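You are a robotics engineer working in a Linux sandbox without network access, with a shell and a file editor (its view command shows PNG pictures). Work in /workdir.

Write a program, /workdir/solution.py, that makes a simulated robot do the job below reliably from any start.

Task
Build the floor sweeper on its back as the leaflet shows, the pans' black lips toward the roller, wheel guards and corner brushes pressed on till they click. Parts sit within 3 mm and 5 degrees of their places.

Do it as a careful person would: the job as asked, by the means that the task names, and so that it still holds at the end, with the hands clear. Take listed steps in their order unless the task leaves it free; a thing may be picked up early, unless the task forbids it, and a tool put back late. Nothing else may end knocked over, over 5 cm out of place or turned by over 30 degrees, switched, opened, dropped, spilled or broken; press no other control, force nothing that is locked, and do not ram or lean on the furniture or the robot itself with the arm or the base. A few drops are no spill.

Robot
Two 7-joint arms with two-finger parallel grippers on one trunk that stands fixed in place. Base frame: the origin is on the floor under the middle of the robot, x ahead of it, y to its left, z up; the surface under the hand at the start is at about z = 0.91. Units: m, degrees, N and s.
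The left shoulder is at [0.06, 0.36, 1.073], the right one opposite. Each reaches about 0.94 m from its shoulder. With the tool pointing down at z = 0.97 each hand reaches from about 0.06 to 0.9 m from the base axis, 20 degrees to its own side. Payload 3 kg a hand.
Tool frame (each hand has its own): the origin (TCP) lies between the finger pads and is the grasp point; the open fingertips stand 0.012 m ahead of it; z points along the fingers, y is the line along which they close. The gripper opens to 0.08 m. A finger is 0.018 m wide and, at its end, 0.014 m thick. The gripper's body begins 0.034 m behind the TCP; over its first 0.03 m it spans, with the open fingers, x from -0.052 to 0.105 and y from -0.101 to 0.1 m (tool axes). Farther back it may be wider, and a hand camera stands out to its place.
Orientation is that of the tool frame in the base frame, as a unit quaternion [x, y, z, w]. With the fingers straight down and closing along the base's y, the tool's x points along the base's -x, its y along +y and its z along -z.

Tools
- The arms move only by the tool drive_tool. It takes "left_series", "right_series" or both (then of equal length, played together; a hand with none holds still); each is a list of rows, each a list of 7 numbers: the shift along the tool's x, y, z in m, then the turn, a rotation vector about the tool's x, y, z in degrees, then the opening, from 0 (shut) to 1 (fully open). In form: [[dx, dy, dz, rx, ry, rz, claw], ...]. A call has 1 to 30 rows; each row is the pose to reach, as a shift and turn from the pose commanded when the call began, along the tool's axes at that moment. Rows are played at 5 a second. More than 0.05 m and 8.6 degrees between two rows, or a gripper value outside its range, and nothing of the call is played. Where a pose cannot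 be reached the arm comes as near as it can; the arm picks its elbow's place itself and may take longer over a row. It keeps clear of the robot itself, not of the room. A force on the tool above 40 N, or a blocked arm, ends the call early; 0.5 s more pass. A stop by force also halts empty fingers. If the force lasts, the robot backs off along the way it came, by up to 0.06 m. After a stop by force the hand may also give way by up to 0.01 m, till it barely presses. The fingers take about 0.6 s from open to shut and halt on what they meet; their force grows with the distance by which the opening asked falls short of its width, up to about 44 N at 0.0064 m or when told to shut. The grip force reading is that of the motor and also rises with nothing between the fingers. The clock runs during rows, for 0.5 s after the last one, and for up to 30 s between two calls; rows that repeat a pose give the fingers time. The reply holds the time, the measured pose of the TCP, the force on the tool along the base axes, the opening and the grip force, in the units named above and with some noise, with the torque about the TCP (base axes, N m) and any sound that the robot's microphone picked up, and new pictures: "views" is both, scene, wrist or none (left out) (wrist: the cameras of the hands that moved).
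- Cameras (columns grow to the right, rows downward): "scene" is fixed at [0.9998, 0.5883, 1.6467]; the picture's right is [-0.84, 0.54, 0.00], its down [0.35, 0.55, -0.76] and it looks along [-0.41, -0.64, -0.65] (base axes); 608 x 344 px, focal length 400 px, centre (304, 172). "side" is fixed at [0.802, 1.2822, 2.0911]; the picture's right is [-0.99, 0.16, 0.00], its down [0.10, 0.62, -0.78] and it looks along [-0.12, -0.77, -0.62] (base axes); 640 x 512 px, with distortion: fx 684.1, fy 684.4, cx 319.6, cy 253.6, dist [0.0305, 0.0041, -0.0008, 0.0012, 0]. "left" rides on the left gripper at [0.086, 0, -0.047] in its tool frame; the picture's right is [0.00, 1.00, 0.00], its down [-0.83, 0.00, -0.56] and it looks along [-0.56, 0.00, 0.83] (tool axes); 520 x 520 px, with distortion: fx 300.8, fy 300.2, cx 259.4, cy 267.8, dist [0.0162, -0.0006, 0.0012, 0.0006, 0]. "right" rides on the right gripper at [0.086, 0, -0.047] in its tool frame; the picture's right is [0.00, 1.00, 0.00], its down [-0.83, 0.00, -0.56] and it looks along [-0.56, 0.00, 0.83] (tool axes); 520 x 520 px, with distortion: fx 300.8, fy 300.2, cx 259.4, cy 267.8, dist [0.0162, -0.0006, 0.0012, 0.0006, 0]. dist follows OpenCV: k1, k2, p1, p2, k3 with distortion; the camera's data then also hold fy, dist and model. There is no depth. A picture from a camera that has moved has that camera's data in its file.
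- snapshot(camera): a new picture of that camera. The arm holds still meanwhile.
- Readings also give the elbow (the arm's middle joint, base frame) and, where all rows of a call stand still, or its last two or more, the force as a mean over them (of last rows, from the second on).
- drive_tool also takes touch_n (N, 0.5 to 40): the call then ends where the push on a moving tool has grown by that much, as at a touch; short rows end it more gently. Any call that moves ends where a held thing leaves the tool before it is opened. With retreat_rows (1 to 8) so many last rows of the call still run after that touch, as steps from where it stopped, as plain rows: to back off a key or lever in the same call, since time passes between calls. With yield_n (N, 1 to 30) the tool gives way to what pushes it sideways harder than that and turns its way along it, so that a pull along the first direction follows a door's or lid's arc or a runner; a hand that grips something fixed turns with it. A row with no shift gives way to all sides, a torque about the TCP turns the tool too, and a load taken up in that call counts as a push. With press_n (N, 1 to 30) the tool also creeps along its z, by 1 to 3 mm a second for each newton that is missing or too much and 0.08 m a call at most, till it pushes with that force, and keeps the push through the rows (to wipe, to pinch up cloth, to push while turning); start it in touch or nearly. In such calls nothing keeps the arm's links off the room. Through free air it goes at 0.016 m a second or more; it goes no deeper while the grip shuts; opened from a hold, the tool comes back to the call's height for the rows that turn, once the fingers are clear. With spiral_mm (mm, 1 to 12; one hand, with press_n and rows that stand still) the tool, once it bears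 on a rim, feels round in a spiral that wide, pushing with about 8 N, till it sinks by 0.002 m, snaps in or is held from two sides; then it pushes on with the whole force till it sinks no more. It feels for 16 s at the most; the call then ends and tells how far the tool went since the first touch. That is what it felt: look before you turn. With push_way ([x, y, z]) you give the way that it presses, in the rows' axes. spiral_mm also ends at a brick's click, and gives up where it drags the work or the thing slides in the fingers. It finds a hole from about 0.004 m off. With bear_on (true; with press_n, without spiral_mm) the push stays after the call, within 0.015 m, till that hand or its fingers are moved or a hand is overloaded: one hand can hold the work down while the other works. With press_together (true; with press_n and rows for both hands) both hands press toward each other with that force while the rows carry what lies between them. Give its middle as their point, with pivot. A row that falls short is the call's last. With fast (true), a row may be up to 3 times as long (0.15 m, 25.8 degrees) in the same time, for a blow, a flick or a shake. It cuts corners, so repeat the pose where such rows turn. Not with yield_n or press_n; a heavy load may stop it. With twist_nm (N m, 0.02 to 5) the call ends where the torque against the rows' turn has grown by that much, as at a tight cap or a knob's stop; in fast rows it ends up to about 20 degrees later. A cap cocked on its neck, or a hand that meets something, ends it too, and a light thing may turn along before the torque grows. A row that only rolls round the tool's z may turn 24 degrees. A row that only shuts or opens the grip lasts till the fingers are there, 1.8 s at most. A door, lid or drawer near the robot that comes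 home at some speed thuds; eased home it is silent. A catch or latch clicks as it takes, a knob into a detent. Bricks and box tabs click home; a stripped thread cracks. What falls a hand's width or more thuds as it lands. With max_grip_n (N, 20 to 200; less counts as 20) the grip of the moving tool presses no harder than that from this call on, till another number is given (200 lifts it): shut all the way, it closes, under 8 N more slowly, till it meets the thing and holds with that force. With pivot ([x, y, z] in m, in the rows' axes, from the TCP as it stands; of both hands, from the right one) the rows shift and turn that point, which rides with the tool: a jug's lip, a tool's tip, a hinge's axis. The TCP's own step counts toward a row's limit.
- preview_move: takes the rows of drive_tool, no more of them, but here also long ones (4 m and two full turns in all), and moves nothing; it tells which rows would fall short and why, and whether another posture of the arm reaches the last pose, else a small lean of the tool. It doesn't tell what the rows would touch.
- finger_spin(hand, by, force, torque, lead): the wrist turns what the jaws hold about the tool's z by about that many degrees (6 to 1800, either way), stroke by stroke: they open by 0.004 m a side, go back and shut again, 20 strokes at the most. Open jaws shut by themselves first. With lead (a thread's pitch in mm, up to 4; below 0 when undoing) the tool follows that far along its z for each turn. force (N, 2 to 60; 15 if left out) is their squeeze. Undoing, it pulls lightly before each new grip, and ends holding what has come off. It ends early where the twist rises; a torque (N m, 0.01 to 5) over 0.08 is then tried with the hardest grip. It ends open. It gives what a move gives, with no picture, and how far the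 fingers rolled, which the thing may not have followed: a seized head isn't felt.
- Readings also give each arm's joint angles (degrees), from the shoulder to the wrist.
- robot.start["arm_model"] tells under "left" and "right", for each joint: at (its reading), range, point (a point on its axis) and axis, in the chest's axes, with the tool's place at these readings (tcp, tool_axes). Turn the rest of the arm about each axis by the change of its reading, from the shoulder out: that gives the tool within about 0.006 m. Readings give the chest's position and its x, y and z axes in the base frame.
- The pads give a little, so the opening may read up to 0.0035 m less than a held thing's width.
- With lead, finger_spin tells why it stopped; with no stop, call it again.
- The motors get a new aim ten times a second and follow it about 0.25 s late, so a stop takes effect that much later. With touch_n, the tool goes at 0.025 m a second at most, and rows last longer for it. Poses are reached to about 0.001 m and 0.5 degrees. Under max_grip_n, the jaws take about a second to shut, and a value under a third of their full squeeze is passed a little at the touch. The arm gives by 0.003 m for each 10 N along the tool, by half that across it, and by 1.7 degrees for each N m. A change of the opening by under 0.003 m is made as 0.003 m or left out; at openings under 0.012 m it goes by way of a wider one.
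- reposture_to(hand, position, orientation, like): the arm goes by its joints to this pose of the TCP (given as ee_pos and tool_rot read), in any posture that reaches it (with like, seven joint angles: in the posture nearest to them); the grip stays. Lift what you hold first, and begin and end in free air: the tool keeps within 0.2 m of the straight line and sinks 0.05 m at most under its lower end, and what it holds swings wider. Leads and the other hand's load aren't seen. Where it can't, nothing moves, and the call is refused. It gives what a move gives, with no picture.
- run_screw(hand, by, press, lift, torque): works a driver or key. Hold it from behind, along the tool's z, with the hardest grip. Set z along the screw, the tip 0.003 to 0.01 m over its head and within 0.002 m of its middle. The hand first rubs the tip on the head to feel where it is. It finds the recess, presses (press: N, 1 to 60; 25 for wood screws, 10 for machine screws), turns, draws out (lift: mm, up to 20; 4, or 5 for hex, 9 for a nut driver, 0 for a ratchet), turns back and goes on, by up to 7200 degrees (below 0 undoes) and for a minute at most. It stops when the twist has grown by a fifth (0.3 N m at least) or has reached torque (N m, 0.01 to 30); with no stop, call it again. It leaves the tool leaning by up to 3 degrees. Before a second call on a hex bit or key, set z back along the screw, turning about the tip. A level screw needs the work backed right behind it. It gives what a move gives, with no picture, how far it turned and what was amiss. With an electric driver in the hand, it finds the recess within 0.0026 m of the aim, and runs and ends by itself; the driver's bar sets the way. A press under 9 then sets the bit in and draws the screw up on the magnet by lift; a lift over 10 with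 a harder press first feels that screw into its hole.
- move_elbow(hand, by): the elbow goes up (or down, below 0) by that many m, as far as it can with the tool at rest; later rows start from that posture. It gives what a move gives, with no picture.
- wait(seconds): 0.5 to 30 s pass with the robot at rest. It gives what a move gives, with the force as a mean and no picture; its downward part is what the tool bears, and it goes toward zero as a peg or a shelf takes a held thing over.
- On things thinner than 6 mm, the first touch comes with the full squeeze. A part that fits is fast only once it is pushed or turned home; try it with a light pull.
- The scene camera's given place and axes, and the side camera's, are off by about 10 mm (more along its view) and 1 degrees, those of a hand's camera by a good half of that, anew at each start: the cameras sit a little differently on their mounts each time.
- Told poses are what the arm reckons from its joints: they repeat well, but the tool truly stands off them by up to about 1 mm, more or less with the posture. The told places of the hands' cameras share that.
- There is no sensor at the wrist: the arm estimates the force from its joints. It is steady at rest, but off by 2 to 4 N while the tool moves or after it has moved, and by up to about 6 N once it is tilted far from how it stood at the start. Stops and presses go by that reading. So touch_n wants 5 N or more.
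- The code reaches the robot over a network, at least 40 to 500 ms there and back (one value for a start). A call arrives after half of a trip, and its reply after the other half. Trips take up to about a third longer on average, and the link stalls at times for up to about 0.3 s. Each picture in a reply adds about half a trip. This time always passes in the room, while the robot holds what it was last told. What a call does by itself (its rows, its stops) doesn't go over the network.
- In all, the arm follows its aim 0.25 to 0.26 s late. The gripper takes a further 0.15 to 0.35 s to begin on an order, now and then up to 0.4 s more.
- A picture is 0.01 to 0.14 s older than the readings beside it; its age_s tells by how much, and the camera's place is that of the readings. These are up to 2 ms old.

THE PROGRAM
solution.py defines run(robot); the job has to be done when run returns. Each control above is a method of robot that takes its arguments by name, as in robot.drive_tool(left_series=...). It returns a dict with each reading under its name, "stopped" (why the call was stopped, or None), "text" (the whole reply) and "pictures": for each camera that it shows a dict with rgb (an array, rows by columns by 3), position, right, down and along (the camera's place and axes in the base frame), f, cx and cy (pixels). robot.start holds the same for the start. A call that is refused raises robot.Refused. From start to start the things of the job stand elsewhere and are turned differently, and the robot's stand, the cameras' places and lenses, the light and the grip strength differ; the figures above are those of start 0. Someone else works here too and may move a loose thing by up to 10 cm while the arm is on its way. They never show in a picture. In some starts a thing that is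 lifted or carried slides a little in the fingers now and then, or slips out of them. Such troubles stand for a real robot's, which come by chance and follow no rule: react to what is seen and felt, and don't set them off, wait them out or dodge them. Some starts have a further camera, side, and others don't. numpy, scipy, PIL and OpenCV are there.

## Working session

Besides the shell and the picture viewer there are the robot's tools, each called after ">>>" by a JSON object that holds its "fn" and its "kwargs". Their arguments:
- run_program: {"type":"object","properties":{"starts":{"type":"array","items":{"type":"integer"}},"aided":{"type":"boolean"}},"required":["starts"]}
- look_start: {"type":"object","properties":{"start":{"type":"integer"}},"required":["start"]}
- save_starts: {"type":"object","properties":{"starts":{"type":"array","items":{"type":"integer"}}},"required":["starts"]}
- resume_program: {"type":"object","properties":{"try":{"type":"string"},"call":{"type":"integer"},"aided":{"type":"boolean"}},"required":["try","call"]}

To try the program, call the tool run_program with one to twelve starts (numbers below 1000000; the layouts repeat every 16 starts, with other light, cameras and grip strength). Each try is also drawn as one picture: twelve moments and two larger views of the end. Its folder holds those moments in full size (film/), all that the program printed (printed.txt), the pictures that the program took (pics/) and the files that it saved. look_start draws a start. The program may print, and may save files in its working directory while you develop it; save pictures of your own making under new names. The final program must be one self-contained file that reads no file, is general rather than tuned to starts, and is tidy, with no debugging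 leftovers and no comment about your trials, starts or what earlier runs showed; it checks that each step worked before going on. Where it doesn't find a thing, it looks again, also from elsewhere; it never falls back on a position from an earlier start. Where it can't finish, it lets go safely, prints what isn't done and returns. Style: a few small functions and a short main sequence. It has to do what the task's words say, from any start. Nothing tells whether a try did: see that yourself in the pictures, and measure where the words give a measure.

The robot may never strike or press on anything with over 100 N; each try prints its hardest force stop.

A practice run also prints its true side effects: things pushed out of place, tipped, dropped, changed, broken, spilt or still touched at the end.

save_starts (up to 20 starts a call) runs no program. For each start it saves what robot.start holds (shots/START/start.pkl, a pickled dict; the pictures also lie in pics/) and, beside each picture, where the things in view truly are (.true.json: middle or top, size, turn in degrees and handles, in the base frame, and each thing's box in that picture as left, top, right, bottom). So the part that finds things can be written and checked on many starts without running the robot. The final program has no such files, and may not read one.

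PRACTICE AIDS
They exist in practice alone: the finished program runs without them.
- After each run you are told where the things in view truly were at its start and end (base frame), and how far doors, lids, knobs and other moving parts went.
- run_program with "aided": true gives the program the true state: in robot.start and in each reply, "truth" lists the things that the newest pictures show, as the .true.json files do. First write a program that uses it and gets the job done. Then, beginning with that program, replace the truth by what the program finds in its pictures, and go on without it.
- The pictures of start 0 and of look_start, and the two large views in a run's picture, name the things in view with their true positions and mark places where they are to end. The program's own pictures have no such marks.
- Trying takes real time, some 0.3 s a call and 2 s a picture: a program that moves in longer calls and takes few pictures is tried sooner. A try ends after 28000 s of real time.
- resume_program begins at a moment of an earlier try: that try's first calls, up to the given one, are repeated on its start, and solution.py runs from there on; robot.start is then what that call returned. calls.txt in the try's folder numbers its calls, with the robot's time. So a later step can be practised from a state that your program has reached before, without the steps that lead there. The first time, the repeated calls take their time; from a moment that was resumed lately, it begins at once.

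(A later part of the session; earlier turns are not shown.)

```bash
cd /workdir; cat src/h_work.py
```

```text
# ---------------------------------------------------------------- keeping track of things

# Trials and doubts for a held part that has stayed, slid or pivoted in the fingers.
SLIPS = [(grid(x=up_to(3, 1), y=up_to(1.5, 0.75)), (1.5, 1, 0.3, 0.2, 0.2, 0.4)),
         (grid(y=(-1, 0, 1), z=range(-18, 4)), (1, 0.7, 1, 0.2, 0.5, 0.4)),
         (grid(x=(-2, 0, 2), y=(-1, 0, 1), z=np.arange(-12, 5, 1.5), pitch=range(-14, 15)), (1, 0.7, 1, 0.2, 1, 0.4))]
ASTRAY = grid(x=up_to(8, 2), y=up_to(8, 2), z=range(0, 14, 2), pitch=up_to(6, 3))


def sight(bench, view, thing, doubt, trials=None):
    """Fits a thing where it is thought to be, and also from trial poses round there."""
    shape, doubt, others = SHAPES[thing.kind], doubt_of(thing.kind, doubt), bench.solids(thing)
    if trials is None:
        return fit([view], shape, thing.pose, doubt, others)
    return hunt(view, shape, thing.pose, trials, doubt, others)


def relocate(bench, part, pose):
    """Notes a loose part's new pose; the roller takes its cradle along."""
    for cradle in bench.all("cradle") if part.kind == "roller" else []:
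        if apart(cradle.pose, part.pose) < 0.035:
            cradle.pose = pose @ inverse(part.pose) @ cradle.pose
    part.pose = pose


def locate(bench, view, part):
    """Measures a loose part anew. Returns how far it is from where it was thought to be."""
    askew = part.fell and not is_level(part.pose)
    found = sight(bench, view, part, *((SNUG, part.pose @ CLOSE) if askew else (FLAT, part.pose @ NEARBY)))
    distance = np.linalg.norm(gap(part.kind, found.pose, part.pose), axis=1).max()
    if not (found.score > 0.35 if distance < 4 * MM else is_there(part.kind, found, 0.1)):
        raise Trouble(f"the {part.kind} is not where it was")
    relocate(bench, part, found.pose)
    return distance


def follow_housing(bench, view):
    """Corrects the housing's pose by a close view. Returns whether it is about where it was."""
    found = sight(bench, view, bench.housing, FLAT)
    there = found.score > 0.35 and apart(found.pose, bench.housing.pose) < 5 * MM
    if there:
        bench.set_housing(found.pose)
    return there


def find_housing(bench):
    """Looks for the housing from above, wherever it may have been pushed. Returns the view."""
    known = bench.housing.pose
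    for arm, turns in itertools.product(bench.by_turn(), ((0, 40, -40), (90, -90, 60, -60))):
        for view in bench.inspect(arm, moved(known, (0, 0, 0.03)), turns) if arm is bench.active or not bench.active.load else []:
            fits = []
            for guess in (known, search([view], MARKS["housing"], known, (0.3, 0.3), up_to(30, 2), 1, 4 * MM)[0][1]):
                bench.set_housing(guess)
                fits.append(sight(bench, view, bench.housing, FLAT, guess @ NEARBY))
            found = max(fits, key=lambda found: found.score)
            there = found.score > (0.4 if apart(found.pose, known) < 4 * MM else 0.55)
            bench.set_housing(found.pose if there else known)
            if there:
                return view
    raise Trouble("the housing is not to be seen")


def along_pads(change):
    """As much of a change in the tool's frame as shut fingers allow."""
    return from_steps(to_steps(change) * (1, 0, 1, 0, 1, 0))


def check_hold(bench, arm, view):
    """Notes if the held part has slid or swung in the fingers."""
    part = arm.load
    if not arm.holds():
        raise Trouble(f"the {part.kind} is not between the fingers")
    if part.kind == "roller":  # from so near its bristles give no outline, so it is seated by touch
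        return
    level = shift(*at(view.tool)) @ turn(z=heading(view.tool[:3, 1]) - 90)
    fits = [sight(bench, view, part, doubt, level @ moves @ inverse(level) @ part.pose)
            for moves, doubt in SLIPS[:3 if KINDS[part.kind].ends is LONG else 2]]
    rises = np.array([gap(part.kind, found.pose, part.pose)[:, 2] for found in fits]) / MM
    surprises = 0.06 * ramp(abs(rises.mean(1)), 1, 2) + 0.2 * ramp(np.ptp(rises, axis=1), 3, 12)
    found, rise, _ = max(zip(fits, rises, surprises), key=lambda entry: entry[0].score - entry[2])
    if found.score > 0.4 and rise.min() < -1.5:
        note("SLID", inverse(part.pose) @ found.pose)
        arm.held = along_pads(inverse(view.tool) @ found.pose @ inverse(arm.held)) @ arm.held
        part.pose = view.tool @ arm.held


def is_home(bench, kind, pose, seat):
    """Whether a part that was seen at a pose is in a seat, as nearly as a picture tells."""
    x, y, z = abs(gap(kind, pose, bench.housing.pose @ seat) @ bench.housing.pose[:3, :3]).max(0) / MM
    return max(x, y) < 3.5 and z < 4 + 2 * KINDS[kind].clicks


def judge(bench, view, part):
    """Where a view shows a part that should be in its seat, and whether it is there."""
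    found = sight(bench, view, part, SNUG)
    if found.score < 0.35 or KINDS[part.kind].ends is LONG:
        astray = sight(bench, view, part, (2, 2, 2, 1, 2, 2), part.pose @ ASTRAY)
        found = astray if astray.score > max(found.score + 0.15, 0.5) else found
    there = found.score > 0.3 and is_home(bench, part.kind, found.pose, part.seat)
    note("seat", part.kind, round(float(found.score), 2), there)
    return found, there


def check_seat(bench, arm, part):
    """Looks whether a part that was let go is in its seat, from other sides if in doubt. If not, it is loose again."""
    fits = []
    for turns in (None, (0, 40, -40), (70, -70, 100, -100)):
        for view in [arm.look()] if turns is None else bench.inspect(arm, at(part.pose), turns):
            if not follow_housing(bench, view):
                find_housing(bench)
            found, there = judge(bench, view, part)
            if there:
                return
            fits.append(found)
    part.pose, part.seat = max(fits, key=lambda found: found.score).pose, None
    raise Trouble(f"the {part.kind} is not in its place")


# ---------------------------------------------------------------- taking and fitting parts

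# Ways into a tight seat, one end first and then against that wall: x, y, z in mm and a tilt in degrees.
ENTRIES = {"comb": [(-3, 0, 47, 4), (-3, 0, 38, 4), (1.5, 0, 37, 4), (1.5, 0, 31, 0), (0, 0, 27, 0)],
           "roller": [(-2.5, 0, 18, 3), (-2.5, 0, 10, 3), (2.5, 0, 9, 3), (2.5, 0, 4, 0), (0, 0, 3, 0)],
           "pan": [(-3, -2, 47, 4), (-3, -2, 38, 4), (1.5, -2, 37, 4), (1.5, -2, 31, 0), (0, -2, 28, 0),
                   (0, 1.3, 22, 0), (0, 1, 7, 0)]}


def hovering(arm, pose):
    return arm.drawn_to(pose @ shift(z=-HOVER))


def taking(way):
    """The tool's pose that takes the part where it now lies."""
    return way.part.pose @ way.twin @ way.grasp


def reach_for(bench, way):
    """Brings the open fingers round a part. Returns False, without that, if it now lies badly for the plan."""
    arm, part = way.arm, way.part
    bench.use(arm)
    for view in bench.inspect(arm, at(part.pose), (0, 40, -40, 80, -80)) if part.kind == "roller" else []:
        locate(bench, view, part)
    arm.opening = opening_for(way.width, way.nudge)
    bench.travel(arm, hovering(arm, taking(way)))
    for _ in range(3):
        distance = locate(bench, arm.look(), part)
        if not arm.reaches(taking(way)) or hazard(taking(way), jaws_skin(arm.opening), bench.relief(part)) == np.inf:
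            return False
        arm.move(hovering(arm, taking(way)))
        if distance < 5 * MM:
            break
    stopped = arm.move(taking(way), pace=0.005, touch_n=8)
    note("reached", inverse(taking(way)) @ arm.pose, bool(stopped))
    if stopped and apart(arm.pose, taking(way)) > 2 * MM:
        arm.move(hovering(arm, taking(way)), pace=0.015)
        raise Trouble(f"the hand did not get down to the {part.kind}: {stopped}")
    return True


def push_aside(bench, way):
    """Moves a part on the counter by closing the fingers gently on it."""
    arm, before = way.arm, way.part.pose
    arm.move(arm.aim, max_grip_n=40)
    arm.grip(0)
    arm.grip(opening_for(way.width))
    arm.move(hovering(arm, arm.aim), pace=0.015, max_grip_n=200)
    relocate(bench, way.part, shift(*at(before @ way.twin)[:2]) @ turn(z=way.nudge.skew) @ shift(*-at(before)[:2]) @ before)


def lift(bench, way):
    """Grips a part and lifts it clear."""
    arm, part, goal = way.arm, way.part, taking(way)
    arm.grip(0)
    note("gripped", part.kind, arm.width, arm.reply[arm.side + "_grip_force"], inverse(goal) @ arm.pose)
    arm.load, arm.span, arm.origin, part.lifted = part, way.width, goal @ inverse(way.grasp), True
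    arm.held = along_pads(inverse(arm.pose) @ goal) @ inverse(way.grasp)
    if not arm.holds():
        if part.kind == "guard" and part.fell:  # its boss may be underneath
            arm.held = turned_over(arm.held)
        raise Trouble(f"the fingers missed the {part.kind}")
    free = arm.drawn_to(shift(z=0.015) @ goal)
    stopped = arm.play(arm.path(goal, free, pace=0.005) + arm.path(free, raised(arm, free), pace=0.015))
    if stopped:
        raise Trouble(f"lifting the {part.kind} was stopped: {stopped}")
    check_hold(bench, arm, arm.look())


def lower(arm, target, entry=()):
    """Lowers the held part toward a target until it touches, in rows short enough to do so gently."""
    side = min((1, -1), key=lambda side: arm.wrist(target @ turn(y=4 * side) @ inverse(arm.held))[0])
    stops = [target @ shift(side * x * MM, y * MM, z * MM) @ turn(y=side * tilt) for x, y, z, tilt in entry]
    stops = stops or [shift(z=(KINDS[arm.load.kind].depth + 6) * MM) @ target]
    stops = [pose @ inverse(arm.held) for pose in (*stops, shift(z=-3 * MM) @ target)]
    above = arm.drawn_to(shift(z=max(at(arm.aim)[2] - at(stops[0])[2], 0)) @ stops[0])
    arm.move(above)
    arm.play(arm.path(above, stops[0], pace=0.005) + arm.path(*stops, pace=0.002), touch_n=7)
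    note("down", inverse(target) @ arm.pose @ arm.held, arm.reply[arm.side + "_contact_force"], arm.reply[arm.side + "_torque"])


def insert(arm, target, entry):
    """Lowers the held part into a seat, feeling for the way in if it lands on a rim. Returns whether it is down."""
    def heights():
        return gap(arm.load.kind, arm.pose @ arm.held, target)[:, 2]

    spec, before = KINDS[arm.load.kind], np.inf
    lower(arm, target, entry)
    while arm.holds() and (3 + 1.3 * spec.clicks) * MM < heights().max() < before - 2 * MM and np.ptp(heights()) < 7 * MM:
        before = heights().max()
        arm.press(8, spiral_mm=4)
        note("spiral", inverse(target) @ arm.pose @ arm.held, arm.width)
    return heights().max() < spec.perch * MM


def let_go(arm):
    arm.load = None
    arm.grip(opening_for(arm.span))
    arm.move(hovering(arm, arm.aim), pace=0.015)


def carry(bench, way):
    """Brings the held part over its target, and measures it and the housing once more."""
    arm = way.arm
    for again in (True, False):
        bench.travel(arm, raised(arm, bench.housing.pose @ way.target @ inverse(arm.held)))
        view = arm.look()
        check_hold(bench, arm, view)
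        if follow_housing(bench, view):
            break
        if again:
            find_housing(bench)


def set_down(bench, way):
    """Lays the held part on a ledge."""
    carry(bench, way)
    way.part.pose = bench.housing.pose @ way.target
    lower(way.arm, way.part.pose)
    let_go(way.arm)


def set_upright(bench, arm):
    """Lets the held part go over a free spot, turned so that it may settle the right way up."""
    part, pose = arm.load, plan_release(bench, arm)
    note("release", inverse(bench.housing.pose) @ pose, inverse(bench.housing.pose) @ pose @ inverse(arm.held))
    bench.travel(arm, raised(arm, pose @ inverse(arm.held)))
    lower(arm, pose)
    part.pose = pose
    let_go(arm)
    raise Trouble(f"the {part.kind} had to be laid down anew")


def turn_over(bench, arm):
    """Stands the held guard on its far end and lays it down the other way up, where it is looked at anew."""
    part, (place, poses) = arm.load, plan_turning(bench, arm)
    note("turning", inverse(bench.housing.pose) @ place, inverse(arm.held))
    bench.travel(arm, shift(z=0.012) @ poses[0])
    if not arm.move(shift(z=-0.012) @ poses[0], pace=0.002, touch_n=6):
        raise Trouble("the guard's end does not meet the counter")
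    note("stood", inverse(poses[0]) @ arm.pose, arm.reply[arm.side + "_contact_force"], arm.reply[arm.side + "_joint angles"])
    arm.play(list(shift(z=at(arm.aim)[2] - at(poses[0])[2]) @ poses), max_grip_n=20)
    note("laid", inverse(poses[-1]) @ arm.pose, arm.reply[arm.side + "_contact_force"], arm.width)
    part.pose = place
    let_go(arm)
    arm.move(arm.aim, max_grip_n=200)
    raise Trouble("the guard had to be turned over")


def build_in(bench, way, seat):
    """Fits the held part into its seat and lets go."""
    arm, part = way.arm, way.part
    arm.heard = ""
    for attempt in range(3):
        carry(bench, way)
        if insert(arm, bench.housing.pose @ way.target, ENTRIES.get(part.kind, ()) if attempt < 2 else ()):
            let_go(arm)
            part.seat, part.pose, part.clicked = seat, bench.housing.pose @ seat, "snap" in arm.heard
            return check_seat(bench, arm, part)
    raise Trouble(f"the {part.kind} does not go in")


def plan_touch(bench, part, offsets, yaws, leans):
    """An arm, and a pose at which its shut fingertips just touch a part's top."""
    heights, relief = np.add(*points_of(part.kind))[:, 2], bench.relief(part)
    height = heights.max() if part.pose[2, 2] > 0 else heights.min()
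    ways = np.array(list(itertools.product(offsets, yaws, leans)))
    poses = np.array([stance(moved(part.pose, (x * MM, 0, height)), heading(part.pose[:3, 0]) + yaw, (0, lean, 0))
                      @ shift(np.sign(lean) * 7 * MM, 0, -12 * MM) for x, yaw, lean in ways])
    costs = abs(ways[:, 2]) / 5
    (cost, index), arm = min(((easiest(arm, poses, costs + 3 * (arm is not bench.active), np.inf, jaws_skin(0.0), relief), arm)
                              for arm in bench.arms), key=first)
    if cost == np.inf:
        raise Trouble(f"no hand gets at the {part.kind}")
    return arm, poses[index]


def touch(bench, arm, pose):
    """Sets the shut fingertips down at a pose. Returns whether they met something there."""
    bench.use(arm)
    arm.opening, arm.heard = 0, ""
    bench.travel(arm, arm.drawn_to(shift(z=0.015) @ pose))
    stopped = arm.move(shift(z=-4 * MM) @ pose, pace=0.002, touch_n=6)
    note("top", arm.side, pose, inverse(pose) @ arm.pose, bool(stopped))
    return bool(stopped)


def take_off(arm):
    arm.move(arm.drawn_to(shift(z=0.018) @ arm.aim), pace=0.005)


def click_home(bench, part):
    """Presses on a part's top with the shut fingertips until it clicks."""
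    arm, pose = plan_touch(bench, part, [0], range(0, 360, 30), up_to(30, 10))
    touch(bench, arm, pose)
    for force in (22, 26, 30):
        if "snap" not in arm.heard:
            arm.press(force)
            note("pressed", force, inverse(pose) @ arm.pose, arm.reply[arm.side + "_contact_force"])
    take_off(arm)
    part.clicked = "snap" in arm.heard
    if not part.clicked:
        part.seat = None
        bench.mislay(part)
        raise Trouble(f"the {part.kind} does not click")


def plan_slide(bench, arm, pose, part):
    """The free way over the counter, for a part under the fingertips at a pose, that leads nearest to the robot."""
    relief, ground, points = bench.relief(part), bench.ground(part), np.add(*core_of(part.kind))
    for angle in sorted(up_to(75, 15), key=abs):
        slide = moved(turn(z=angle), unit(at(pose) * (1, 1, 0)) * -0.045)
        steps = [shift(*slide * k / 4) for k in (1, 2, 3, 4)]
        near_edge = moved(inverse(bench.housing.pose), below(part) + slide)[1] < -0.1
        if not near_edge and all(arm.reaches(step @ pose) and hazard(step @ pose, jaws_skin(0.0), relief) < np.inf
                                 and ground.room(step @ part.pose, points)[0] > -2 * MM for step in steps):
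            return slide
    raise Trouble(f"the {part.kind} is hemmed in")


def draw_nearer(bench, part):
    """Slides a part that no hand can grip toward the robot, under the shut fingertips."""
    arm, pose = plan_touch(bench, part, KINDS[part.kind].offsets, range(0, 360, 10), up_to(55, 5))
    slide = plan_slide(bench, arm, pose, part)
    note("slide", arm.side, inverse(part.pose) @ pose, slide.round(3))
    if touch(bench, arm, pose):
        arm.press(6, slide)
        note("slid", inverse(pose) @ arm.pose, arm.reply[arm.side + "_contact_force"])
        part.pose = shift(*slide / 2) @ part.pose
    take_off(arm)


# ---------------------------------------------------------------- the job

FARTHER = [moved(turn(z=a), (reach, 0, 0)) for reach, count in ((0.085, 6), (0.16, 12)) for a in range(0, 360, 360 // count)]


def put_back(bench):
    """Returns what the hand still holds to where it was taken from."""
    arm = bench.active
    if arm.holds():
        bench.travel(arm, raised(arm, arm.origin @ inverse(arm.held)))
        lower(arm, arm.origin)
    if arm.load:
        arm.load.pose = arm.origin if arm.holds() else arm.pose @ arm.held
        bench.mislay(arm.load)
        let_go(arm)


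def review(bench, views):
    """Checks the loose things that the views show."""
    for thing in [thing for thing in bench.things if thing.seat is None and thing.kind in (*KINDS, *HOLDERS)]:
        if not thing.fell and max(shown(view, thing.kind, thing.pose) for view in views) > 0.8:
            seen = measure(views, thing.kind, thing.pose, FLAT, bench.solids(thing))
            note("review", thing.kind, seen.score, inverse(thing.pose) @ seen.pose)
            if is_there(thing.kind, seen):
                thing.pose = seen.pose
            else:
                bench.mislay(thing)


def look_round(bench, spot):
    """Views of a spot from several sides."""
    views = []
    for arm in bench.by_turn():
        for turns in ((0, 20, -20), (80, 60, 40), (160, 130, -130), (-80, -60, -40)) if len(views) < 3 else ():
            views += bench.inspect(arm, spot + (0, 0, 0.02), turns, (0, -10, 10, 20, 30))
    return views


def retrieve(bench, views, part, centre, margin=0.0):
    """Puts a part that went astray back on the bench, if the views show it round a spot."""
    views = sorted(views, key=lambda view: -worth(view, part.kind, shift(*centre - below(part)) @ part.pose))[:4]
    found = find_fallen(bench, views, part, centre)
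    if is_there(part.kind, found, margin):
        part.seat = next((seat for seat in free_seats(bench, part.kind) if is_home(bench, part.kind, found.pose, seat)), None)
        part.pose, part.fell, part.clicked = found.pose, True, False
        bench.astray.remove(part)
        bench.things.append(part)
        bench.set_housing(bench.housing.pose)


def look_again(bench, kind, mishaps):
    """Frees the hand and looks for the parts of a kind that went astray: where they were last, then all over."""
    put_back(bench)
    views = [find_housing(bench)]
    for part in [part for part in bench.astray if part.kind == kind][:missing(bench, kind)]:
        views += look_round(bench, below(part))
        review(bench, views)
        retrieve(bench, views, part, below(part))
    take_stock(bench, views)
    if missing(bench, kind):
        for arm in bench.by_turn():
            views += look_over(bench, arm, (0, 40, -40) if mishaps % 2 else (60, -60, 30, -30))
        review(bench, views)
        take_stock(bench, views)
    for part in [part for part in bench.astray if part.kind == kind]:
        for step in FARTHER[:6 if kind in ("comb", "pan", "guard") else None]:
            if missing(bench, kind) and part in bench.astray:
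                retrieve(bench, views, part, below(part) + step, 0.1)
    bench.astray = [part for part in bench.astray if part.kind != kind]
    note("views", bench, views)


def unfinished(bench):
    """The kinds of parts that are not all built in, in the leaflet's order."""
    return [kind for kind, spec in KINDS.items()
            if free_seats(bench, kind) or spec.clicks and not all(part.clicked for part in bench.all(kind))]


def choose(bench, kind):
    """The next move for a kind of part. One that has fallen comes first, as it may lie in the way."""
    loose = [part for part in bench.all(kind) if part.seat is None]
    if not loose:
        raise Trouble(f"no {kind} is to be seen")
    loose = [part for part in loose if part.fell] or loose
    way = NO_PLAN if any(is_toppled(part) or is_overturned_guard(part) for part in loose) else plan_fitting(bench, loose)
    if way is NO_PLAN:
        way = min((plan_rescue(bench, part) for part in loose), key=first)
    return way._replace(part=loose[0]) if way is NO_PLAN else way


def handle(bench, way):
    """Carries out a plan, or for want of one draws the part nearer."""
    if way.arm is None:
        if not is_toppled(way.part):
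            draw_nearer(bench, way.part)
        raise Trouble(f"the {way.part.kind} could not be gripped where it lay")
    way.part.tried.append((way.arm, taking(way)))
    if not reach_for(bench, way):
        return None
    if way.nudge != NO_NUDGE:
        return push_aside(bench, way)
    lift(bench, way)
    if way.target is None:
        return turn_over(bench, way.arm) if is_overturned_guard(way.part) else set_upright(bench, way.arm)
    seat = next((seat for seat in KINDS[way.part.kind].seats if apart(seat, way.target) < MM), None)
    return set_down(bench, way) if seat is None else build_in(bench, way, seat)


def do_step(bench, kind):
    """Presses home a part that waits for it, or else fits the next one or moves it to where it can be fitted from."""
    for part in bench.all(kind):
        if KINDS[kind].clicks and part.seat is not None and not part.clicked:
            click_home(bench, part)
            return
    way = choose(bench, kind)
    note("plan", kind, way.arm and way.arm.side, way.cost, way.width, way.twin, way.grasp, way.target, way.nudge)
    try:
        handle(bench, way)
    except (Trouble, bench.robot.Refused):
        if bench.active.load is None:
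            bench.mislay(way.part)
        raise


def build(bench):
    """Works through the steps, with a new look round after each mishap; gives up if they go on for one part."""
    mishaps, sure = Counter(), True
    for _ in range(120):
        if not unfinished(bench):
            break
        kind = unfinished(bench)[0]
        step = kind, len(free_seats(bench, kind))
        if mishaps[step] > 9:
            break
        try:
            if sure:
                do_step(bench, kind)
            else:
                look_again(bench, kind, mishaps[step])
            sure = True
        except (Trouble, bench.robot.Refused) as trouble:
            print("looking again:", trouble)
            note("TROUBLE", str(trouble), inverse(bench.housing.pose) @ bench.active.pose, bench.active.width)
            mishaps[step], sure = mishaps[step] + 1, False


def withdraw(bench):
    put_back(bench)
    bench.travel(bench.active, bench.active.parked())


def run(robot):
    bench = Bench(robot)
    for stage in (survey, build, withdraw):
        try:
            stage(bench)
        except (Trouble, robot.Refused) as trouble:
            print("stopped:", trouble)
    print("not done: " + ", ".join(unfinished(bench)) if unfinished(bench) else "the sweeper is built")
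```

```bash
cd /workdir; cat src/g_fallen.py; cat src/e_plan.py
```

```text
# ---------------------------------------------------------------- parts that have fallen

# How a fallen part can lie: its turns about the upright, its pitches, the sets of rolls between which it topples,
# and the roll from which it surely settles the right way up.
Tumble = namedtuple("Tumble", "yaws pitches rolls steady")
TUMBLES = {
    "comb": Tumble(up_to(42, 3), up_to(42, 3), [[-30, 0, 30], [90], [180], [270]], 40),
    "roller": Tumble(up_to(60, 4), up_to(32, 4), [[0]], 180),
    "pan": Tumble(up_to(40, 4), up_to(32, 4), [up_to(30, 7.5), [80, 90, 100], [145, 160], [205, 220], [260, 270, 280]], 35),
    "wheel": Tumble(range(0, 360, 15), [0], [[0], [20, 30, 40], [50, 58, 66], [75, 85]], 0),
    "guard": Tumble(up_to(40, 4), up_to(40, 8), [up_to(20, 4), 180 + up_to(20, 4)], 45),
    "brush": Tumble(range(0, 360, 15), [0], [[0, 12, 24], [65, 77, 90], [135, 150], [170]], 25),
}
ASKEW = (4, 4, 4, 6, 4, 4)
AROUND = grid(x=up_to(3, 3), y=up_to(9, 1.5), z=up_to(6, 2), pitch=up_to(3, 3), yaw=up_to(4, 2))


def points_of(kind):
    """Points on a part's edges, from its middle; and that middle."""
    points = np.vstack([rows for solid in SHAPES[kind] for rows in (solid.corners, solid.edges[:, :3])])
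    middle = (points.min(0) + points.max(0)) / 2
    return points - middle, middle


def below(part):
    return moved(part.pose, points_of(part.kind)[1]) * (1, 1, 0) + (0, 0, COUNTER_Z)


def roll_of(pose):
    return heading((pose[2, 2], pose[2, 1]))


def is_level(pose):
    return pose[2, 2] > 0.9995


def is_toppled(part):
    return part.kind not in ("roller", "guard") and abs(roll_of(part.pose)) > 35


def is_overturned_guard(part):
    return part.kind == "guard" and part.pose[2, 2] < 0


def core_of(kind):
    """Some points that lie 2 mm inside a part's edges, from its middle; and that middle."""
    points, middle = points_of(kind)
    return (points - 2 * MM * np.sign(points))[::len(points) // 120 + 1], middle


def turned_over(pose):
    """A guard's pose with the plate in the same place, and the boss on its other side."""
    return pose @ about((0, 0, 2 * MM), turn(x=180))


def way_up(relief, guard, pose):
    """A guard looks alike from both sides: the pose in which it neither floats nor sinks, in doubt as it last was."""
    return min((pose, turned_over(pose)), key=lambda way: abs(relief.room(way, np.add(*core_of("guard")))[0] - 2 * MM)
               - 3 * MM * (way[2, 2] * guard.pose[2, 2] > 0))


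def resting(relief, kind, spots, turns):
    """For each spot on the counter, the pose in which a part lies lowest over it with one of these turns."""
    points, middle = core_of(kind)
    heights = np.array([relief.rest(spots, moved(pose, points)) for pose in turns])
    poses = turns[heights.argmin(0)]
    poses[:, :3, 3] = spots + np.outer(heights.min(0) + 2 * MM, (0, 0, 1))
    return poses @ shift(*-middle)


def likely_rests(views, relief, part, centre, rolls):
    """A few different poses round a spot, with these rolls, in which the views seem to show a part."""
    tumble, steps, found = TUMBLES[part.kind], grid(x=up_to(54, 3), y=up_to(54, 3))[:, :3, 3], []
    spots = centre + steps[np.linalg.norm(steps, axis=1) < 0.055]
    for yaw in heading(part.pose[:3, 0]) + np.array(tumble.yaws):
        turns = np.array([turn(z=yaw) @ turn(y=pitch) @ turn(x=roll) for pitch in tumble.pitches for roll in rolls])
        trials = resting(relief, part.kind, spots, turns)
        usual = shift(*centre + (0, 0, 0.03)) @ turns[len(turns) // 2] @ shift(*-points_of(part.kind)[1])
        merits = sum(rate(view, SHAPES[part.kind], usual, trials, count=80)[0] for view in views)
        found += [(merits[k], trials[k]) for k in np.argsort(-merits)[:30]]
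    note("coarse", rolls, found)
    rests = []
    for _, pose in sorted(found, key=first, reverse=True):
        if len(rests) < 6 and all(np.linalg.norm(gap(part.kind, pose, other), axis=1).max() > 0.009 for other in rests):
            rests.append(pose)
    return rests


def find_fallen(bench, views, part, centre):
    """The best fit of a part in a free seat, or in any way in which it could lie round a spot."""
    kind, relief, others, soft = part.kind, bench.ground(), bench.solids(), [copy.copy(view) for view in views]
    for view in soft:
        view.image = blurred(view.image, 1.5)

    def fitted(guess, doubt, windows):
        pose, score = fit(views, SHAPES[kind], guess, doubt_of(kind, doubt), others, windows)
        return Fit(pose, score * min(sum(shown(view, kind, pose) for view in views) / 2, 1))

    def credit(found):
        """A fit's score, with more for lying upright and level, above all for a part that has never been lifted."""
        return found.score * (1 + 0.08 * found.pose[2, 2] + (0.05 if part.lifted else 0.4) * is_level(found.pose))

    guesses = [pose for rolls in TUMBLES[kind].rolls for pose in likely_rests(soft, relief, part, centre, rolls)]
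    guesses += [bench.housing.pose @ seat for seat in free_seats(bench, kind)]
    fits = [fitted(guess, FLAT if is_level(guess) else ASKEW, (8, 5, 3, 2)) for guess in guesses]
    best = max(fits, key=credit)
    for _ in range(2 if kind != "brush" and best.score > 0.25 else 0):
        trials = best.pose @ AROUND
        merits = sum(rate(view, SHAPES[kind], best.pose, trials, others, 80)[0] for view in views)
        best = max(best, fitted(trials[merits.argmax()], ASKEW, (5, 3, 2)), key=credit)
    note("fallen", bench, views, part, centre, [best] + fits)
    return best._replace(pose=way_up(relief, part, best.pose)) if kind == "guard" else best


def closings(part):
    """Directions in a fallen part's frame along which the fingers may close on it, and their costs."""
    if KINDS[part.kind].ends is LONG:
        return [(across, 0) for across in np.eye(3)[1:]]
    axis = np.eye(3)[1 if part.kind == "wheel" else 2]
    return ([(turn(*axis * a)[:3, 0], abs(a) / 25) for a in up_to(50, 25)]
            + [(turn(z=a)[:3, 0] @ part.pose[:3, :3], 4) for a in range(0, 180, 30)])


def rescues(part):
    """Ways to hold a part as it lies, as (width, the tool's poses in its frame, their costs)."""
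    (points, middle), is_long = points_of(part.kind), KINDS[part.kind].ends is LONG
    ways = np.array(list(itertools.product((0, 40, -40) if is_long else (0,), (0, 3, 6), up_to(30, 5), (0, 180))))
    for across, cost in closings(part):
        frame, along, width = shift(*middle), unit(np.cross(across, part.pose[2, :3])), np.ptp(points @ across) / MM
        frame[:3, :3] = np.column_stack([along, across, np.cross(along, across)])
        height = (points @ frame[:3, 2]).max() + 3 * MM if is_long else 0
        poses = np.array([frame @ shift(x * MM, 0, height + z * MM) @ turn(y=lean) @ turn(z=end) @ DOWN
                          for x, z, lean, end in ways])
        slant = abs(ways[:, 2]) / 10 if is_long else np.degrees(np.arccos(np.clip(-poses[:, 2, 2], -1, 1))) / 5
        camera_under = poses[:, 2, 0] < -0.3
        if opening_for(width) <= OPEN:
            yield width, poses, cost + abs(ways[:, 0]) / 40 + ways[:, 1] / 4 + slant + 4 * camera_under


def end_holds():
    """Ways to hold a guard that lies upside down: across one end, with the hand leaning outward."""
    ways = np.array(list(itertools.product((80, 70), (2.5, 5), range(20, 50, 5), (0, 180), (90, -90))))
    poses = np.array([turn(z=end) @ shift(0, y * MM, -z * MM) @ turn(x=lean) @ turn(z=yaw)
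                      for y, z, lean, end, yaw in ways])
    return [(47, poses, (80 - ways[:, 0]) / 20 + ways[:, 1] / 3 + (45 - ways[:, 2]) / 5)]


def plan_rescue(bench, part):
    """The best arm and grasp to take a part that cannot go to a seat from where it lies."""
    best, relief = NO_PLAN, bench.relief(part)
    ways = end_holds() if is_overturned_guard(part) else rescues(part)
    for (width, holds, costs), arm in itertools.product(ways, bench.arms):
        poses = part.pose @ holds
        costs = costs + staleness(part, arm, poses) + 0.7 * (arm is not bench.active)
        cost, index = easiest(arm, poses, costs, best.cost, jaws_skin(opening_for(width)), relief)
        if cost < best.cost:
            best = Plan(cost, arm, part, width, np.eye(4), holds[index])
    return best


def places_for(bench, part, margin=0):
    """Level poses on the counter, some mm in from its edges, with costs for being far from a part and not free for it."""
    relief, (length, width, _) = bench.relief(), points_of(part.kind)[0].max(0) / MM
    ground = grid(x=up_to(length + 10, 6), y=up_to(width + 20, 6))[:, :3, 3]
    for place in bench.housing.pose @ grid(x=up_to(270 - margin, 30), y=range(margin - 50, 220, 20), yaw=range(0, 360, 30)):
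        yield np.linalg.norm(at(place) - below(part)) / 0.1 + min(-relief.room(place, ground)[1] / MM, 5), place


def plan_release(bench, arm):
    """A pose for the held part over a free spot of the counter, as upright and as low as the hand allows."""
    part, relief, hand = arm.load, bench.relief(), np.vstack([HAND_SKIN, jaws_skin(round(arm.width, 3))])
    (points, middle), best = points_of(part.kind), (np.inf, arm.origin)
    rolls = [roll for roll in up_to(100, 10) if abs(roll) < 0.8 * abs(roll_of(arm.origin))] + [roll_of(arm.origin)]
    for cost, place in places_for(bench, part):
        for left in rolls if cost < best[0] else ():
            pose = place @ turn(x=left) @ shift(*-middle)
            tool = pose @ inverse(arm.held)
            rise = shift(z=max(5 * MM - relief.room(tool, hand)[1], -relief.room(pose, points + middle)[0]))
            drop = moved(rise @ pose, points + middle)[:, 2].min() - COUNTER_Z
            total = cost + drop / (8 * MM) + (arm.wrist(rise @ tool)[1] / 100) ** 2
            total += (left / 40) ** 2 + 8 * ramp(abs(left) - TUMBLES[part.kind].steady, 0, 20)
            if total < best[0] and tool[2, 2] < -0.5 and arm.reaches(rise @ tool) and arm.reaches(raised(arm, rise @ tool)):
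                best = total, rise @ pose
    return best[1]


def laying_over(hold):
    """The tool's poses, seen from a guard's new place, that take it from standing on its far end to nearly lying.

    The guard pivots between the fingers all the way; the hand keeps its lean at first and then straightens up.
    """
    hold, lean = turn(z=180 * (hold[1, 3] < 0)) @ hold, np.degrees(np.arccos(hold[2, 2]))
    pivots = {tilt: 85 - tilt + (80 - lean) * ramp(60 - tilt, 0, 50) for tilt in np.linspace(85, 10, 22)}
    return np.array([about((0, -92 * MM, 0), turn(x=tilt)) @ about(at(hold), turn(x=pivot)) @ hold
                     for tilt, pivot in pivots.items()])


def plan_turning(bench, arm):
    """A free place to lay over the guard that a hand holds upside down, and the tool's poses that do so."""
    relief, arc, best = bench.relief(), laying_over(inverse(arm.held)), (np.inf, None)
    hand = np.vstack([HAND_SKIN, WRIST_SKIN, jaws_skin(round(arm.width, 3))])
    strip = grid(x=up_to(24, 6), y=up_to(108, 6))[:, :3, 3]
    for cost, place in places_for(bench, arm.load, 30):
        poses = place @ arc
        outward = poses[0, :3, 2] @ unit(at(poses[0]) - arm.shoulder)  # the wrist cannot bend far that way
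        cost += (abs(arm.wrist(poses)[1]).max() / 100) ** 2 + 6 * ramp(outward, 0.3, 0.9)
        if (cost < best[0] and arm.reaches(poses).all() and arm.reaches(shift(z=CRUISE) @ poses[0])
                and relief.room(place, strip)[1] > -2 * MM and min(relief.room(pose, hand)[1] for pose in poses) > 5 * MM):
            best = cost, place
    if best[1] is None:
        raise Trouble("there is no room to turn the guard over")
    return best[1], best[1] @ arc


# ---------------------------------------------------------------- the parts and how to hold them

class Trouble(Exception):
    """A step went wrong in a way that calls for a new look and a new try."""


@dataclass(eq=False)
class Thing:
    """Something on the counter; seat is its pose in the housing's frame once it is built in."""
    kind: str
    pose: np.ndarray
    seat: np.ndarray = None
    clicked: bool = False
    lifted: bool = False
    fell: bool = False
    tried: list = field(default_factory=list)  # the arms that have gone for it, with the tool's pose


class Relief:
    """How high things stand on the counter round the housing, on a millimetre grid."""

    def __init__(self, housing, things):
        self.to_grid = shift(0.75, 0.5) @ turn(z=-heading(housing[:3, 0])) @ shift(*-at(housing)[:2], -COUNTER_Z)
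        heights = np.zeros((1100, 1500), np.float32)
        for solids, pose in things:
            for solid in solids:
                cells = np.clip(moved(self.to_grid @ pose, solid.corners)[:, 1::-1] / MM, 0, np.subtract(heights.shape, 1))
                area = tuple(slice(int(low), int(high) + 1) for low, high in zip(cells.min(0), cells.max(0)))
                y, x = np.mgrid[area] * MM
                heights[area] = np.maximum(heights[area], solid.top(self.to_grid @ pose, x, y))
        self.swollen = [cv2.dilate(heights, cv2.getStructuringElement(cv2.MORPH_ELLIPSE, (n, n))) for n in (3, 11)]

    def room(self, pose, points):
        """How far points at a pose are above everything, if that were 1 mm wider, and if it were 5 mm wider."""
        x, y, z = moved(self.to_grid @ pose, points).T
        rows, columns = np.clip(y / MM + 0.5, 0, 1099).astype(int), np.clip(x / MM + 0.5, 0, 1499).astype(int)
        return [(z - heights[rows, columns]).min() for heights in self.swollen]

    def rest(self, spots, points):
        """For spots on the counter, how high a body with these points round its middle comes to rest over each."""
        cells = (moved(self.to_grid, spots)[:, None, :2] + (points @ self.to_grid[:3, :3].T)[:, :2]) / MM
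        return (sample(self.swollen[0], cells) - points[:, 2]).max(1)


def seats(xs, ys, z, yaw=0):
    return [shift(x * MM, y * MM, z * MM) @ turn(z=yaw) for x in xs for y in ys]


def up_to(limit, step):
    return np.arange(-limit, limit + step / 2, step)


ENDS = (turn(z=0), turn(z=180))


@dataclass
class Kind:
    """How a kind of part is held and where it goes; in mm and degrees in its own frame."""
    seats: list  # its places in the housing's frame
    depth: float  # how far above its seat it can first meet the housing
    perch: float  # how far above its seat it stays at the least if it has missed the way in
    ends: tuple  # two points of it that tell whether it is down
    width: float  # what the fingers close on, along its y
    tips: float  # how low the fingertips may go
    twins: tuple = ENDS  # turns that leave it looking the same
    offsets: tuple = (0,)  # places along its x where it may be held
    leans: tuple = (0,)  # turns of the tool about its y
    rolls: tuple = (0,)  # turns of the tool about its x, which the closing fingers make it follow
    clicks: bool = False


LONG = ((-85, 0, 0), (85, 0, 0))
KINDS = {
    "comb": Kind(seats([0], [0], 4), 36, 3.5, LONG, 11.5, 1.5, ENDS, up_to(80, 10), up_to(40, 5), up_to(12, 2)),
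    "roller": Kind(seats([0], [0], 34.5), 10, 7.5, LONG, 41.5, -8, ENDS, up_to(60, 15), up_to(40, 5), up_to(42, 1)),
    "pan": Kind(seats([0], [58.5], 4) + seats([0], [-58.5], 4, 180), 36, 5, LONG, 7.5, 37.5,
                ENDS[:1], up_to(10, 10), up_to(30, 5), up_to(6, 3)),
    "wheel": Kind(seats([-105.5, 105.5], [58, -58], 32, 90), 15, 6.5, ((0, -17, 0), (0, 17, 0)), 14, 10,
                  tuple(end @ turn(y=a) for end in ENDS for a in up_to(30, 15))),
    "guard": Kind(seats([-105.5, 105.5], [0], 40), 16, 6.5, ((0, -40, 0), (0, 40, 0)), 32.5, 5.5,
                  leans=up_to(20, 10), clicks=True),
    "brush": Kind(seats([-105, 105], [115, -115], 32), 9, 6.5, ((0, 0, 0), (0, 0, 0)), 35, 8.5,
                  tuple(turn(z=a) for a in range(0, 360, 15)), leans=up_to(30, 10), clicks=True),
}
LEDGES = seats([-105.5, 105.5], [30, -30], 40)  # where the comb can lie across the walls for a new grip
SPARE = 7 * MM
HOVER = 55 * MM

# Fingers that close on a part askew, or off its middle, move it on the counter: by so many degrees and mm.
Nudge = namedtuple("Nudge", "skew rake")
NO_NUDGE = Nudge(0, 0)
NUDGES = [[NO_NUDGE], [Nudge(0, rake) for rake in (22, -22)], [Nudge(skew, 0) for skew in (15, -15)],
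          [Nudge(skew, rake) for skew in (10, -10) for rake in (0, 12, -12)], [Nudge(skew, 0) for skew in (20, -20)]]

# A plan takes a part as if it were turned by twin, with the tool at grasp in that frame, to a target in the
# housing's frame, or with none to a free spot. With a nudge, it only moves the part to where it can be taken so.
Plan = namedtuple("Plan", "cost arm part width twin grasp target nudge", defaults=[None] * 6 + [NO_NUDGE])
NO_PLAN = Plan(np.inf)


def opening_for(width, nudge=NO_NUDGE):
    return round((width + abs(nudge.skew) / 2 + 2 * abs(nudge.rake)) * MM + SPARE, 3)


def gap(kind, pose, other):
    """How far the ends of a part at one pose are from its ends at another, as two vectors."""
    ends = np.array(KINDS[kind].ends) * MM
    return min((moved(pose, ends) - moved(other, way) for way in (ends, ends[::-1])), key=np.linalg.norm)


def about(point, rotation):
    return shift(*point) @ rotation @ shift(*-np.array(point))


@functools.cache
def grasps(kind):
    """The ways to hold a part, as (cost, the tool's pose in the part's frame), the plainest first."""
    spec, ways = KINDS[kind], []
    for offset, lean, end, higher in itertools.product(spec.offsets, spec.leans, ENDS, (0, 1.5, 3, 4.5)):
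        pose = turn(y=lean) @ end @ DOWN
        height = spec.tips + higher - moved(pose, [(-9, 0, 12), (9, 0, 12)])[:, 2].min()
        ways.append((abs(offset) / 20 + abs(lean) / 10 + higher ** 2 / 6, shift(offset * MM, 0, height * MM) @ pose))
    return sorted(ways, key=first)


@functools.cache
def ways_round(kind, offset, nudge):
    """The turns of a part that the fingers may take it as having, and their costs."""
    spec, is_round = KINDS[kind], kind == "roller"
    point = (offset, 0, 0 if is_round else (spec.tips + 4) * MM)
    push = shift(y=nudge.rake * MM) @ turn(z=nudge.skew)
    turns = [twin @ about(point, push @ turn(x=roll)) for twin in spec.twins for roll in spec.rolls]
    return np.array(turns), np.tile(np.abs(spec.rolls) / (20 if is_round else 4), len(spec.twins))


def hazard(pose, jaws, relief):
    """How near the hand comes to things at a pose and on its way there; infinite if it would meet them."""
    hand, wide_hand = np.min([relief.room(pose @ shift(z=-back), HAND_SKIN) for back in (0, 0.02, HOVER)], axis=0)
    tips, wide_tips = relief.room(pose, jaws) if hand > 0.7 * MM else (0, 0)
    return 8 * MM / hand + (wide_hand < 0) + 0.5 * (wide_tips < 0) if tips > 0.7 * MM else np.inf


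def easiest(arm, poses, costs, limit, jaws, relief):
    """Of some poses with their costs, the least awkward one that stays under a limit, as (cost, index)."""
    distance, twist = arm.wrist(poses)
    costs = costs + (twist / 150) ** 2 + 3 * (1 + poses[:, 2, 2]) + ramp(distance, 0.7, 0.72)
    costs += 3 * ~arm.reaches(shift(z=HOVER) @ poses)
    costs[~(arm.reaches(poses) & arm.reaches(poses @ shift(z=-0.01)))] = np.inf
    best = np.inf, 0
    for index in np.argsort(costs):
        if costs[index] >= min(best[0], limit):
            break
        best = min(best, (costs[index] + hazard(poses[index], jaws, relief), index))
    return best


def staleness(part, arm, poses):
    """A cost for tool poses that are like those with which an arm has gone for a part before."""
    return 1.5 * sum(abs(poses - pose).max((1, 2)) < 0.3 for hand, pose in part.tried if hand is arm)


def plan(bench, part, targets, relief, nudge=NO_NUDGE):
    """The best arm and grasp to take a part from where it lies to one of the targets."""
    best, width = NO_PLAN, KINDS[part.kind].width
    jaws = jaws_skin(opening_for(width, nudge))
    places = np.array([target @ twin for target in targets for twin in KINDS[part.kind].twins])
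    for (cost, grasp), arm in itertools.product(grasps(part.kind), bench.arms):
        turns, costs = ways_round(part.kind, grasp[0, 3], nudge)
        cost += 0.7 * (arm is not bench.active)
        if cost < best.cost:
            poses = part.pose @ turns @ grasp
            cost, take = easiest(arm, poses, cost + costs + staleness(part, arm, poses), best.cost, jaws, relief)
        if cost < best.cost:
            cost, place = easiest(arm, bench.housing.pose @ places @ grasp, cost, best.cost, jaws, relief)
        if cost < best.cost:
            best = Plan(cost, arm, part, width, turns[take], grasp, places[place], nudge)
    return best


def free_seats(bench, kind):
    taken = [part.seat for part in bench.all(kind) if part.seat is not None]
    return [seat for seat in KINDS[kind].seats if all(apart(seat, other) > 0.01 for other in taken)]


def plan_fitting(bench, parts):
    """The best move for one of some like parts: straight to a seat, else by way of a ledge or a nudge."""
    kind, reliefs = parts[0].kind, [(part, bench.relief(part)) for part in parts]
    ways = [[plan(bench, part, [seat], relief) for seat in free_seats(bench, kind)] for part, relief in reliefs]
    rows, columns = linear_sum_assignment([[min(way.cost, 100) for way in row] for row in ways])
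    best = min((ways[row][column] for row, column in zip(rows, columns)), key=first)
    for (part, relief), nudges in itertools.product(reliefs, NUDGES):
        if best is NO_PLAN:
            targets = LEDGES if kind == "comb" else free_seats(bench, kind)
            best = min((plan(bench, part, targets, relief, nudge) for nudge in nudges
                        if opening_for(KINDS[kind].width, nudge) <= OPEN), key=first, default=NO_PLAN)
    return best
```

```bash
cd /workdir; ls runs/041_start182/pics | grep png | sed -n '/^29[0-9]/,/^352/p' | tr '\n' ' '; cat mont.py
```

```text
296_left.png 302_left.png 305_left.png 311_left.png 319_left.png 324_left.png 326_left.png 334_left.png 342_left.png 344_left.png 346_left.png 351_left.png 355_left.png 358_left.png 361_left.png 368_left.png 371_left.png 373_left.png 375_left.png 377_left.png 379_left.png 381_left.png 384_left.png 386_left.png 388_left.png 390_left.png 392_left.png 395_left.png 397_left.png 399_left.png 401_left.png 403_left.png 406_left.png 408_left.png 410_left.png 412_left.png 414_left.png 416_left.png 419_left.png 421_left.png 423_left.png 425_left.png 427_left.png 429_left.png 431_left.png 433_left.png 436_left.png 438_left.png 440_left.png 442_left.png 444_left.png 446_left.png 448_left.png 450_left.png import sys, cv2, numpy as np
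def mont(files, out, cols=4, scale=1.0, labels=None):
    ims=[cv2.imread(f) if isinstance(f,str) else f for f in files]
    ims=[cv2.resize(i,None,fx=scale,fy=scale,interpolation=cv2.INTER_AREA if scale<1 else cv2.INTER_CUBIC) for i in ims]
    h=max(i.shape[0] for i in ims); w=max(i.shape[1] for i in ims)
    rows=(len(ims)+cols-1)//cols
    M=np.zeros((rows*h,cols*w,3),np.uint8)
    for k,i in enumerate(ims):
        if labels: cv2.putText(i,str(labels[k]),(5,18),0,0.6,(0,255,255),2)
        M[(k//cols)*h:(k//cols)*h+i.shape[0],(k%cols)*w:(k%cols)*w+i.shape[1]]=i
    cv2.imwrite(out,M)
if __name__=='__main__':
    mont(sys.argv[4:],sys.argv[1],int(sys.argv[2]),float(sys.argv[3]),[f.split('/')[-1] for f in sys.argv[4:]])
```

```bash
cd /workdir; P=runs/041_start182/pics; python3 mont.py /tmp/m182.png 4 0.75 $P/334_left.png $P/342_left.png $P/344_left.png $P/346_left.png $P/351_left.png $P/355_left.png $P/358_left.png $P/361_left.png $P/368_left.png $P/371_left.png $P/373_left.png $P/375_left.png; sed -n 275,296p runs/041_start182/calls.txt; head -c 600 $P/344_left.json
```

```text
275 624.4 s snapshot
276 627.4 s drive_tool
277 630.0 s drive_tool
278 632.6 s drive_tool
279 633.9 s drive_tool
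280 634.7 s drive_tool
281 639.7 s drive_tool
282 639.7 s snapshot
283 641.0 s drive_tool
284 644.0 s drive_tool
285 645.9 s drive_tool
286 648.2 s drive_tool
287 648.4 s snapshot
288 651.2 s drive_tool
289 651.3 s snapshot
290 652.4 s drive_tool
291 655.6 s drive_tool
292 673.1 s drive_tool
293 675.3 s drive_tool
294 676.7 s drive_tool
295 677.5 s drive_tool
296 677.5 s snapshot
{"position": [0.6611, -0.2154, 1.0647], "right": [0.236, -0.9717, -0.0003], "down": [-0.9689, -0.2352, 0.0775], "along": [-0.0754, -0.0181, -0.997], "f": 300.8, "cx": 259.4, "cy": 267.8, "fy": 300.2, "dist": [0.0162, -0.0006, 0.0012, 0.0006, 0], "model": "radial", "age_s": 0.036}
```

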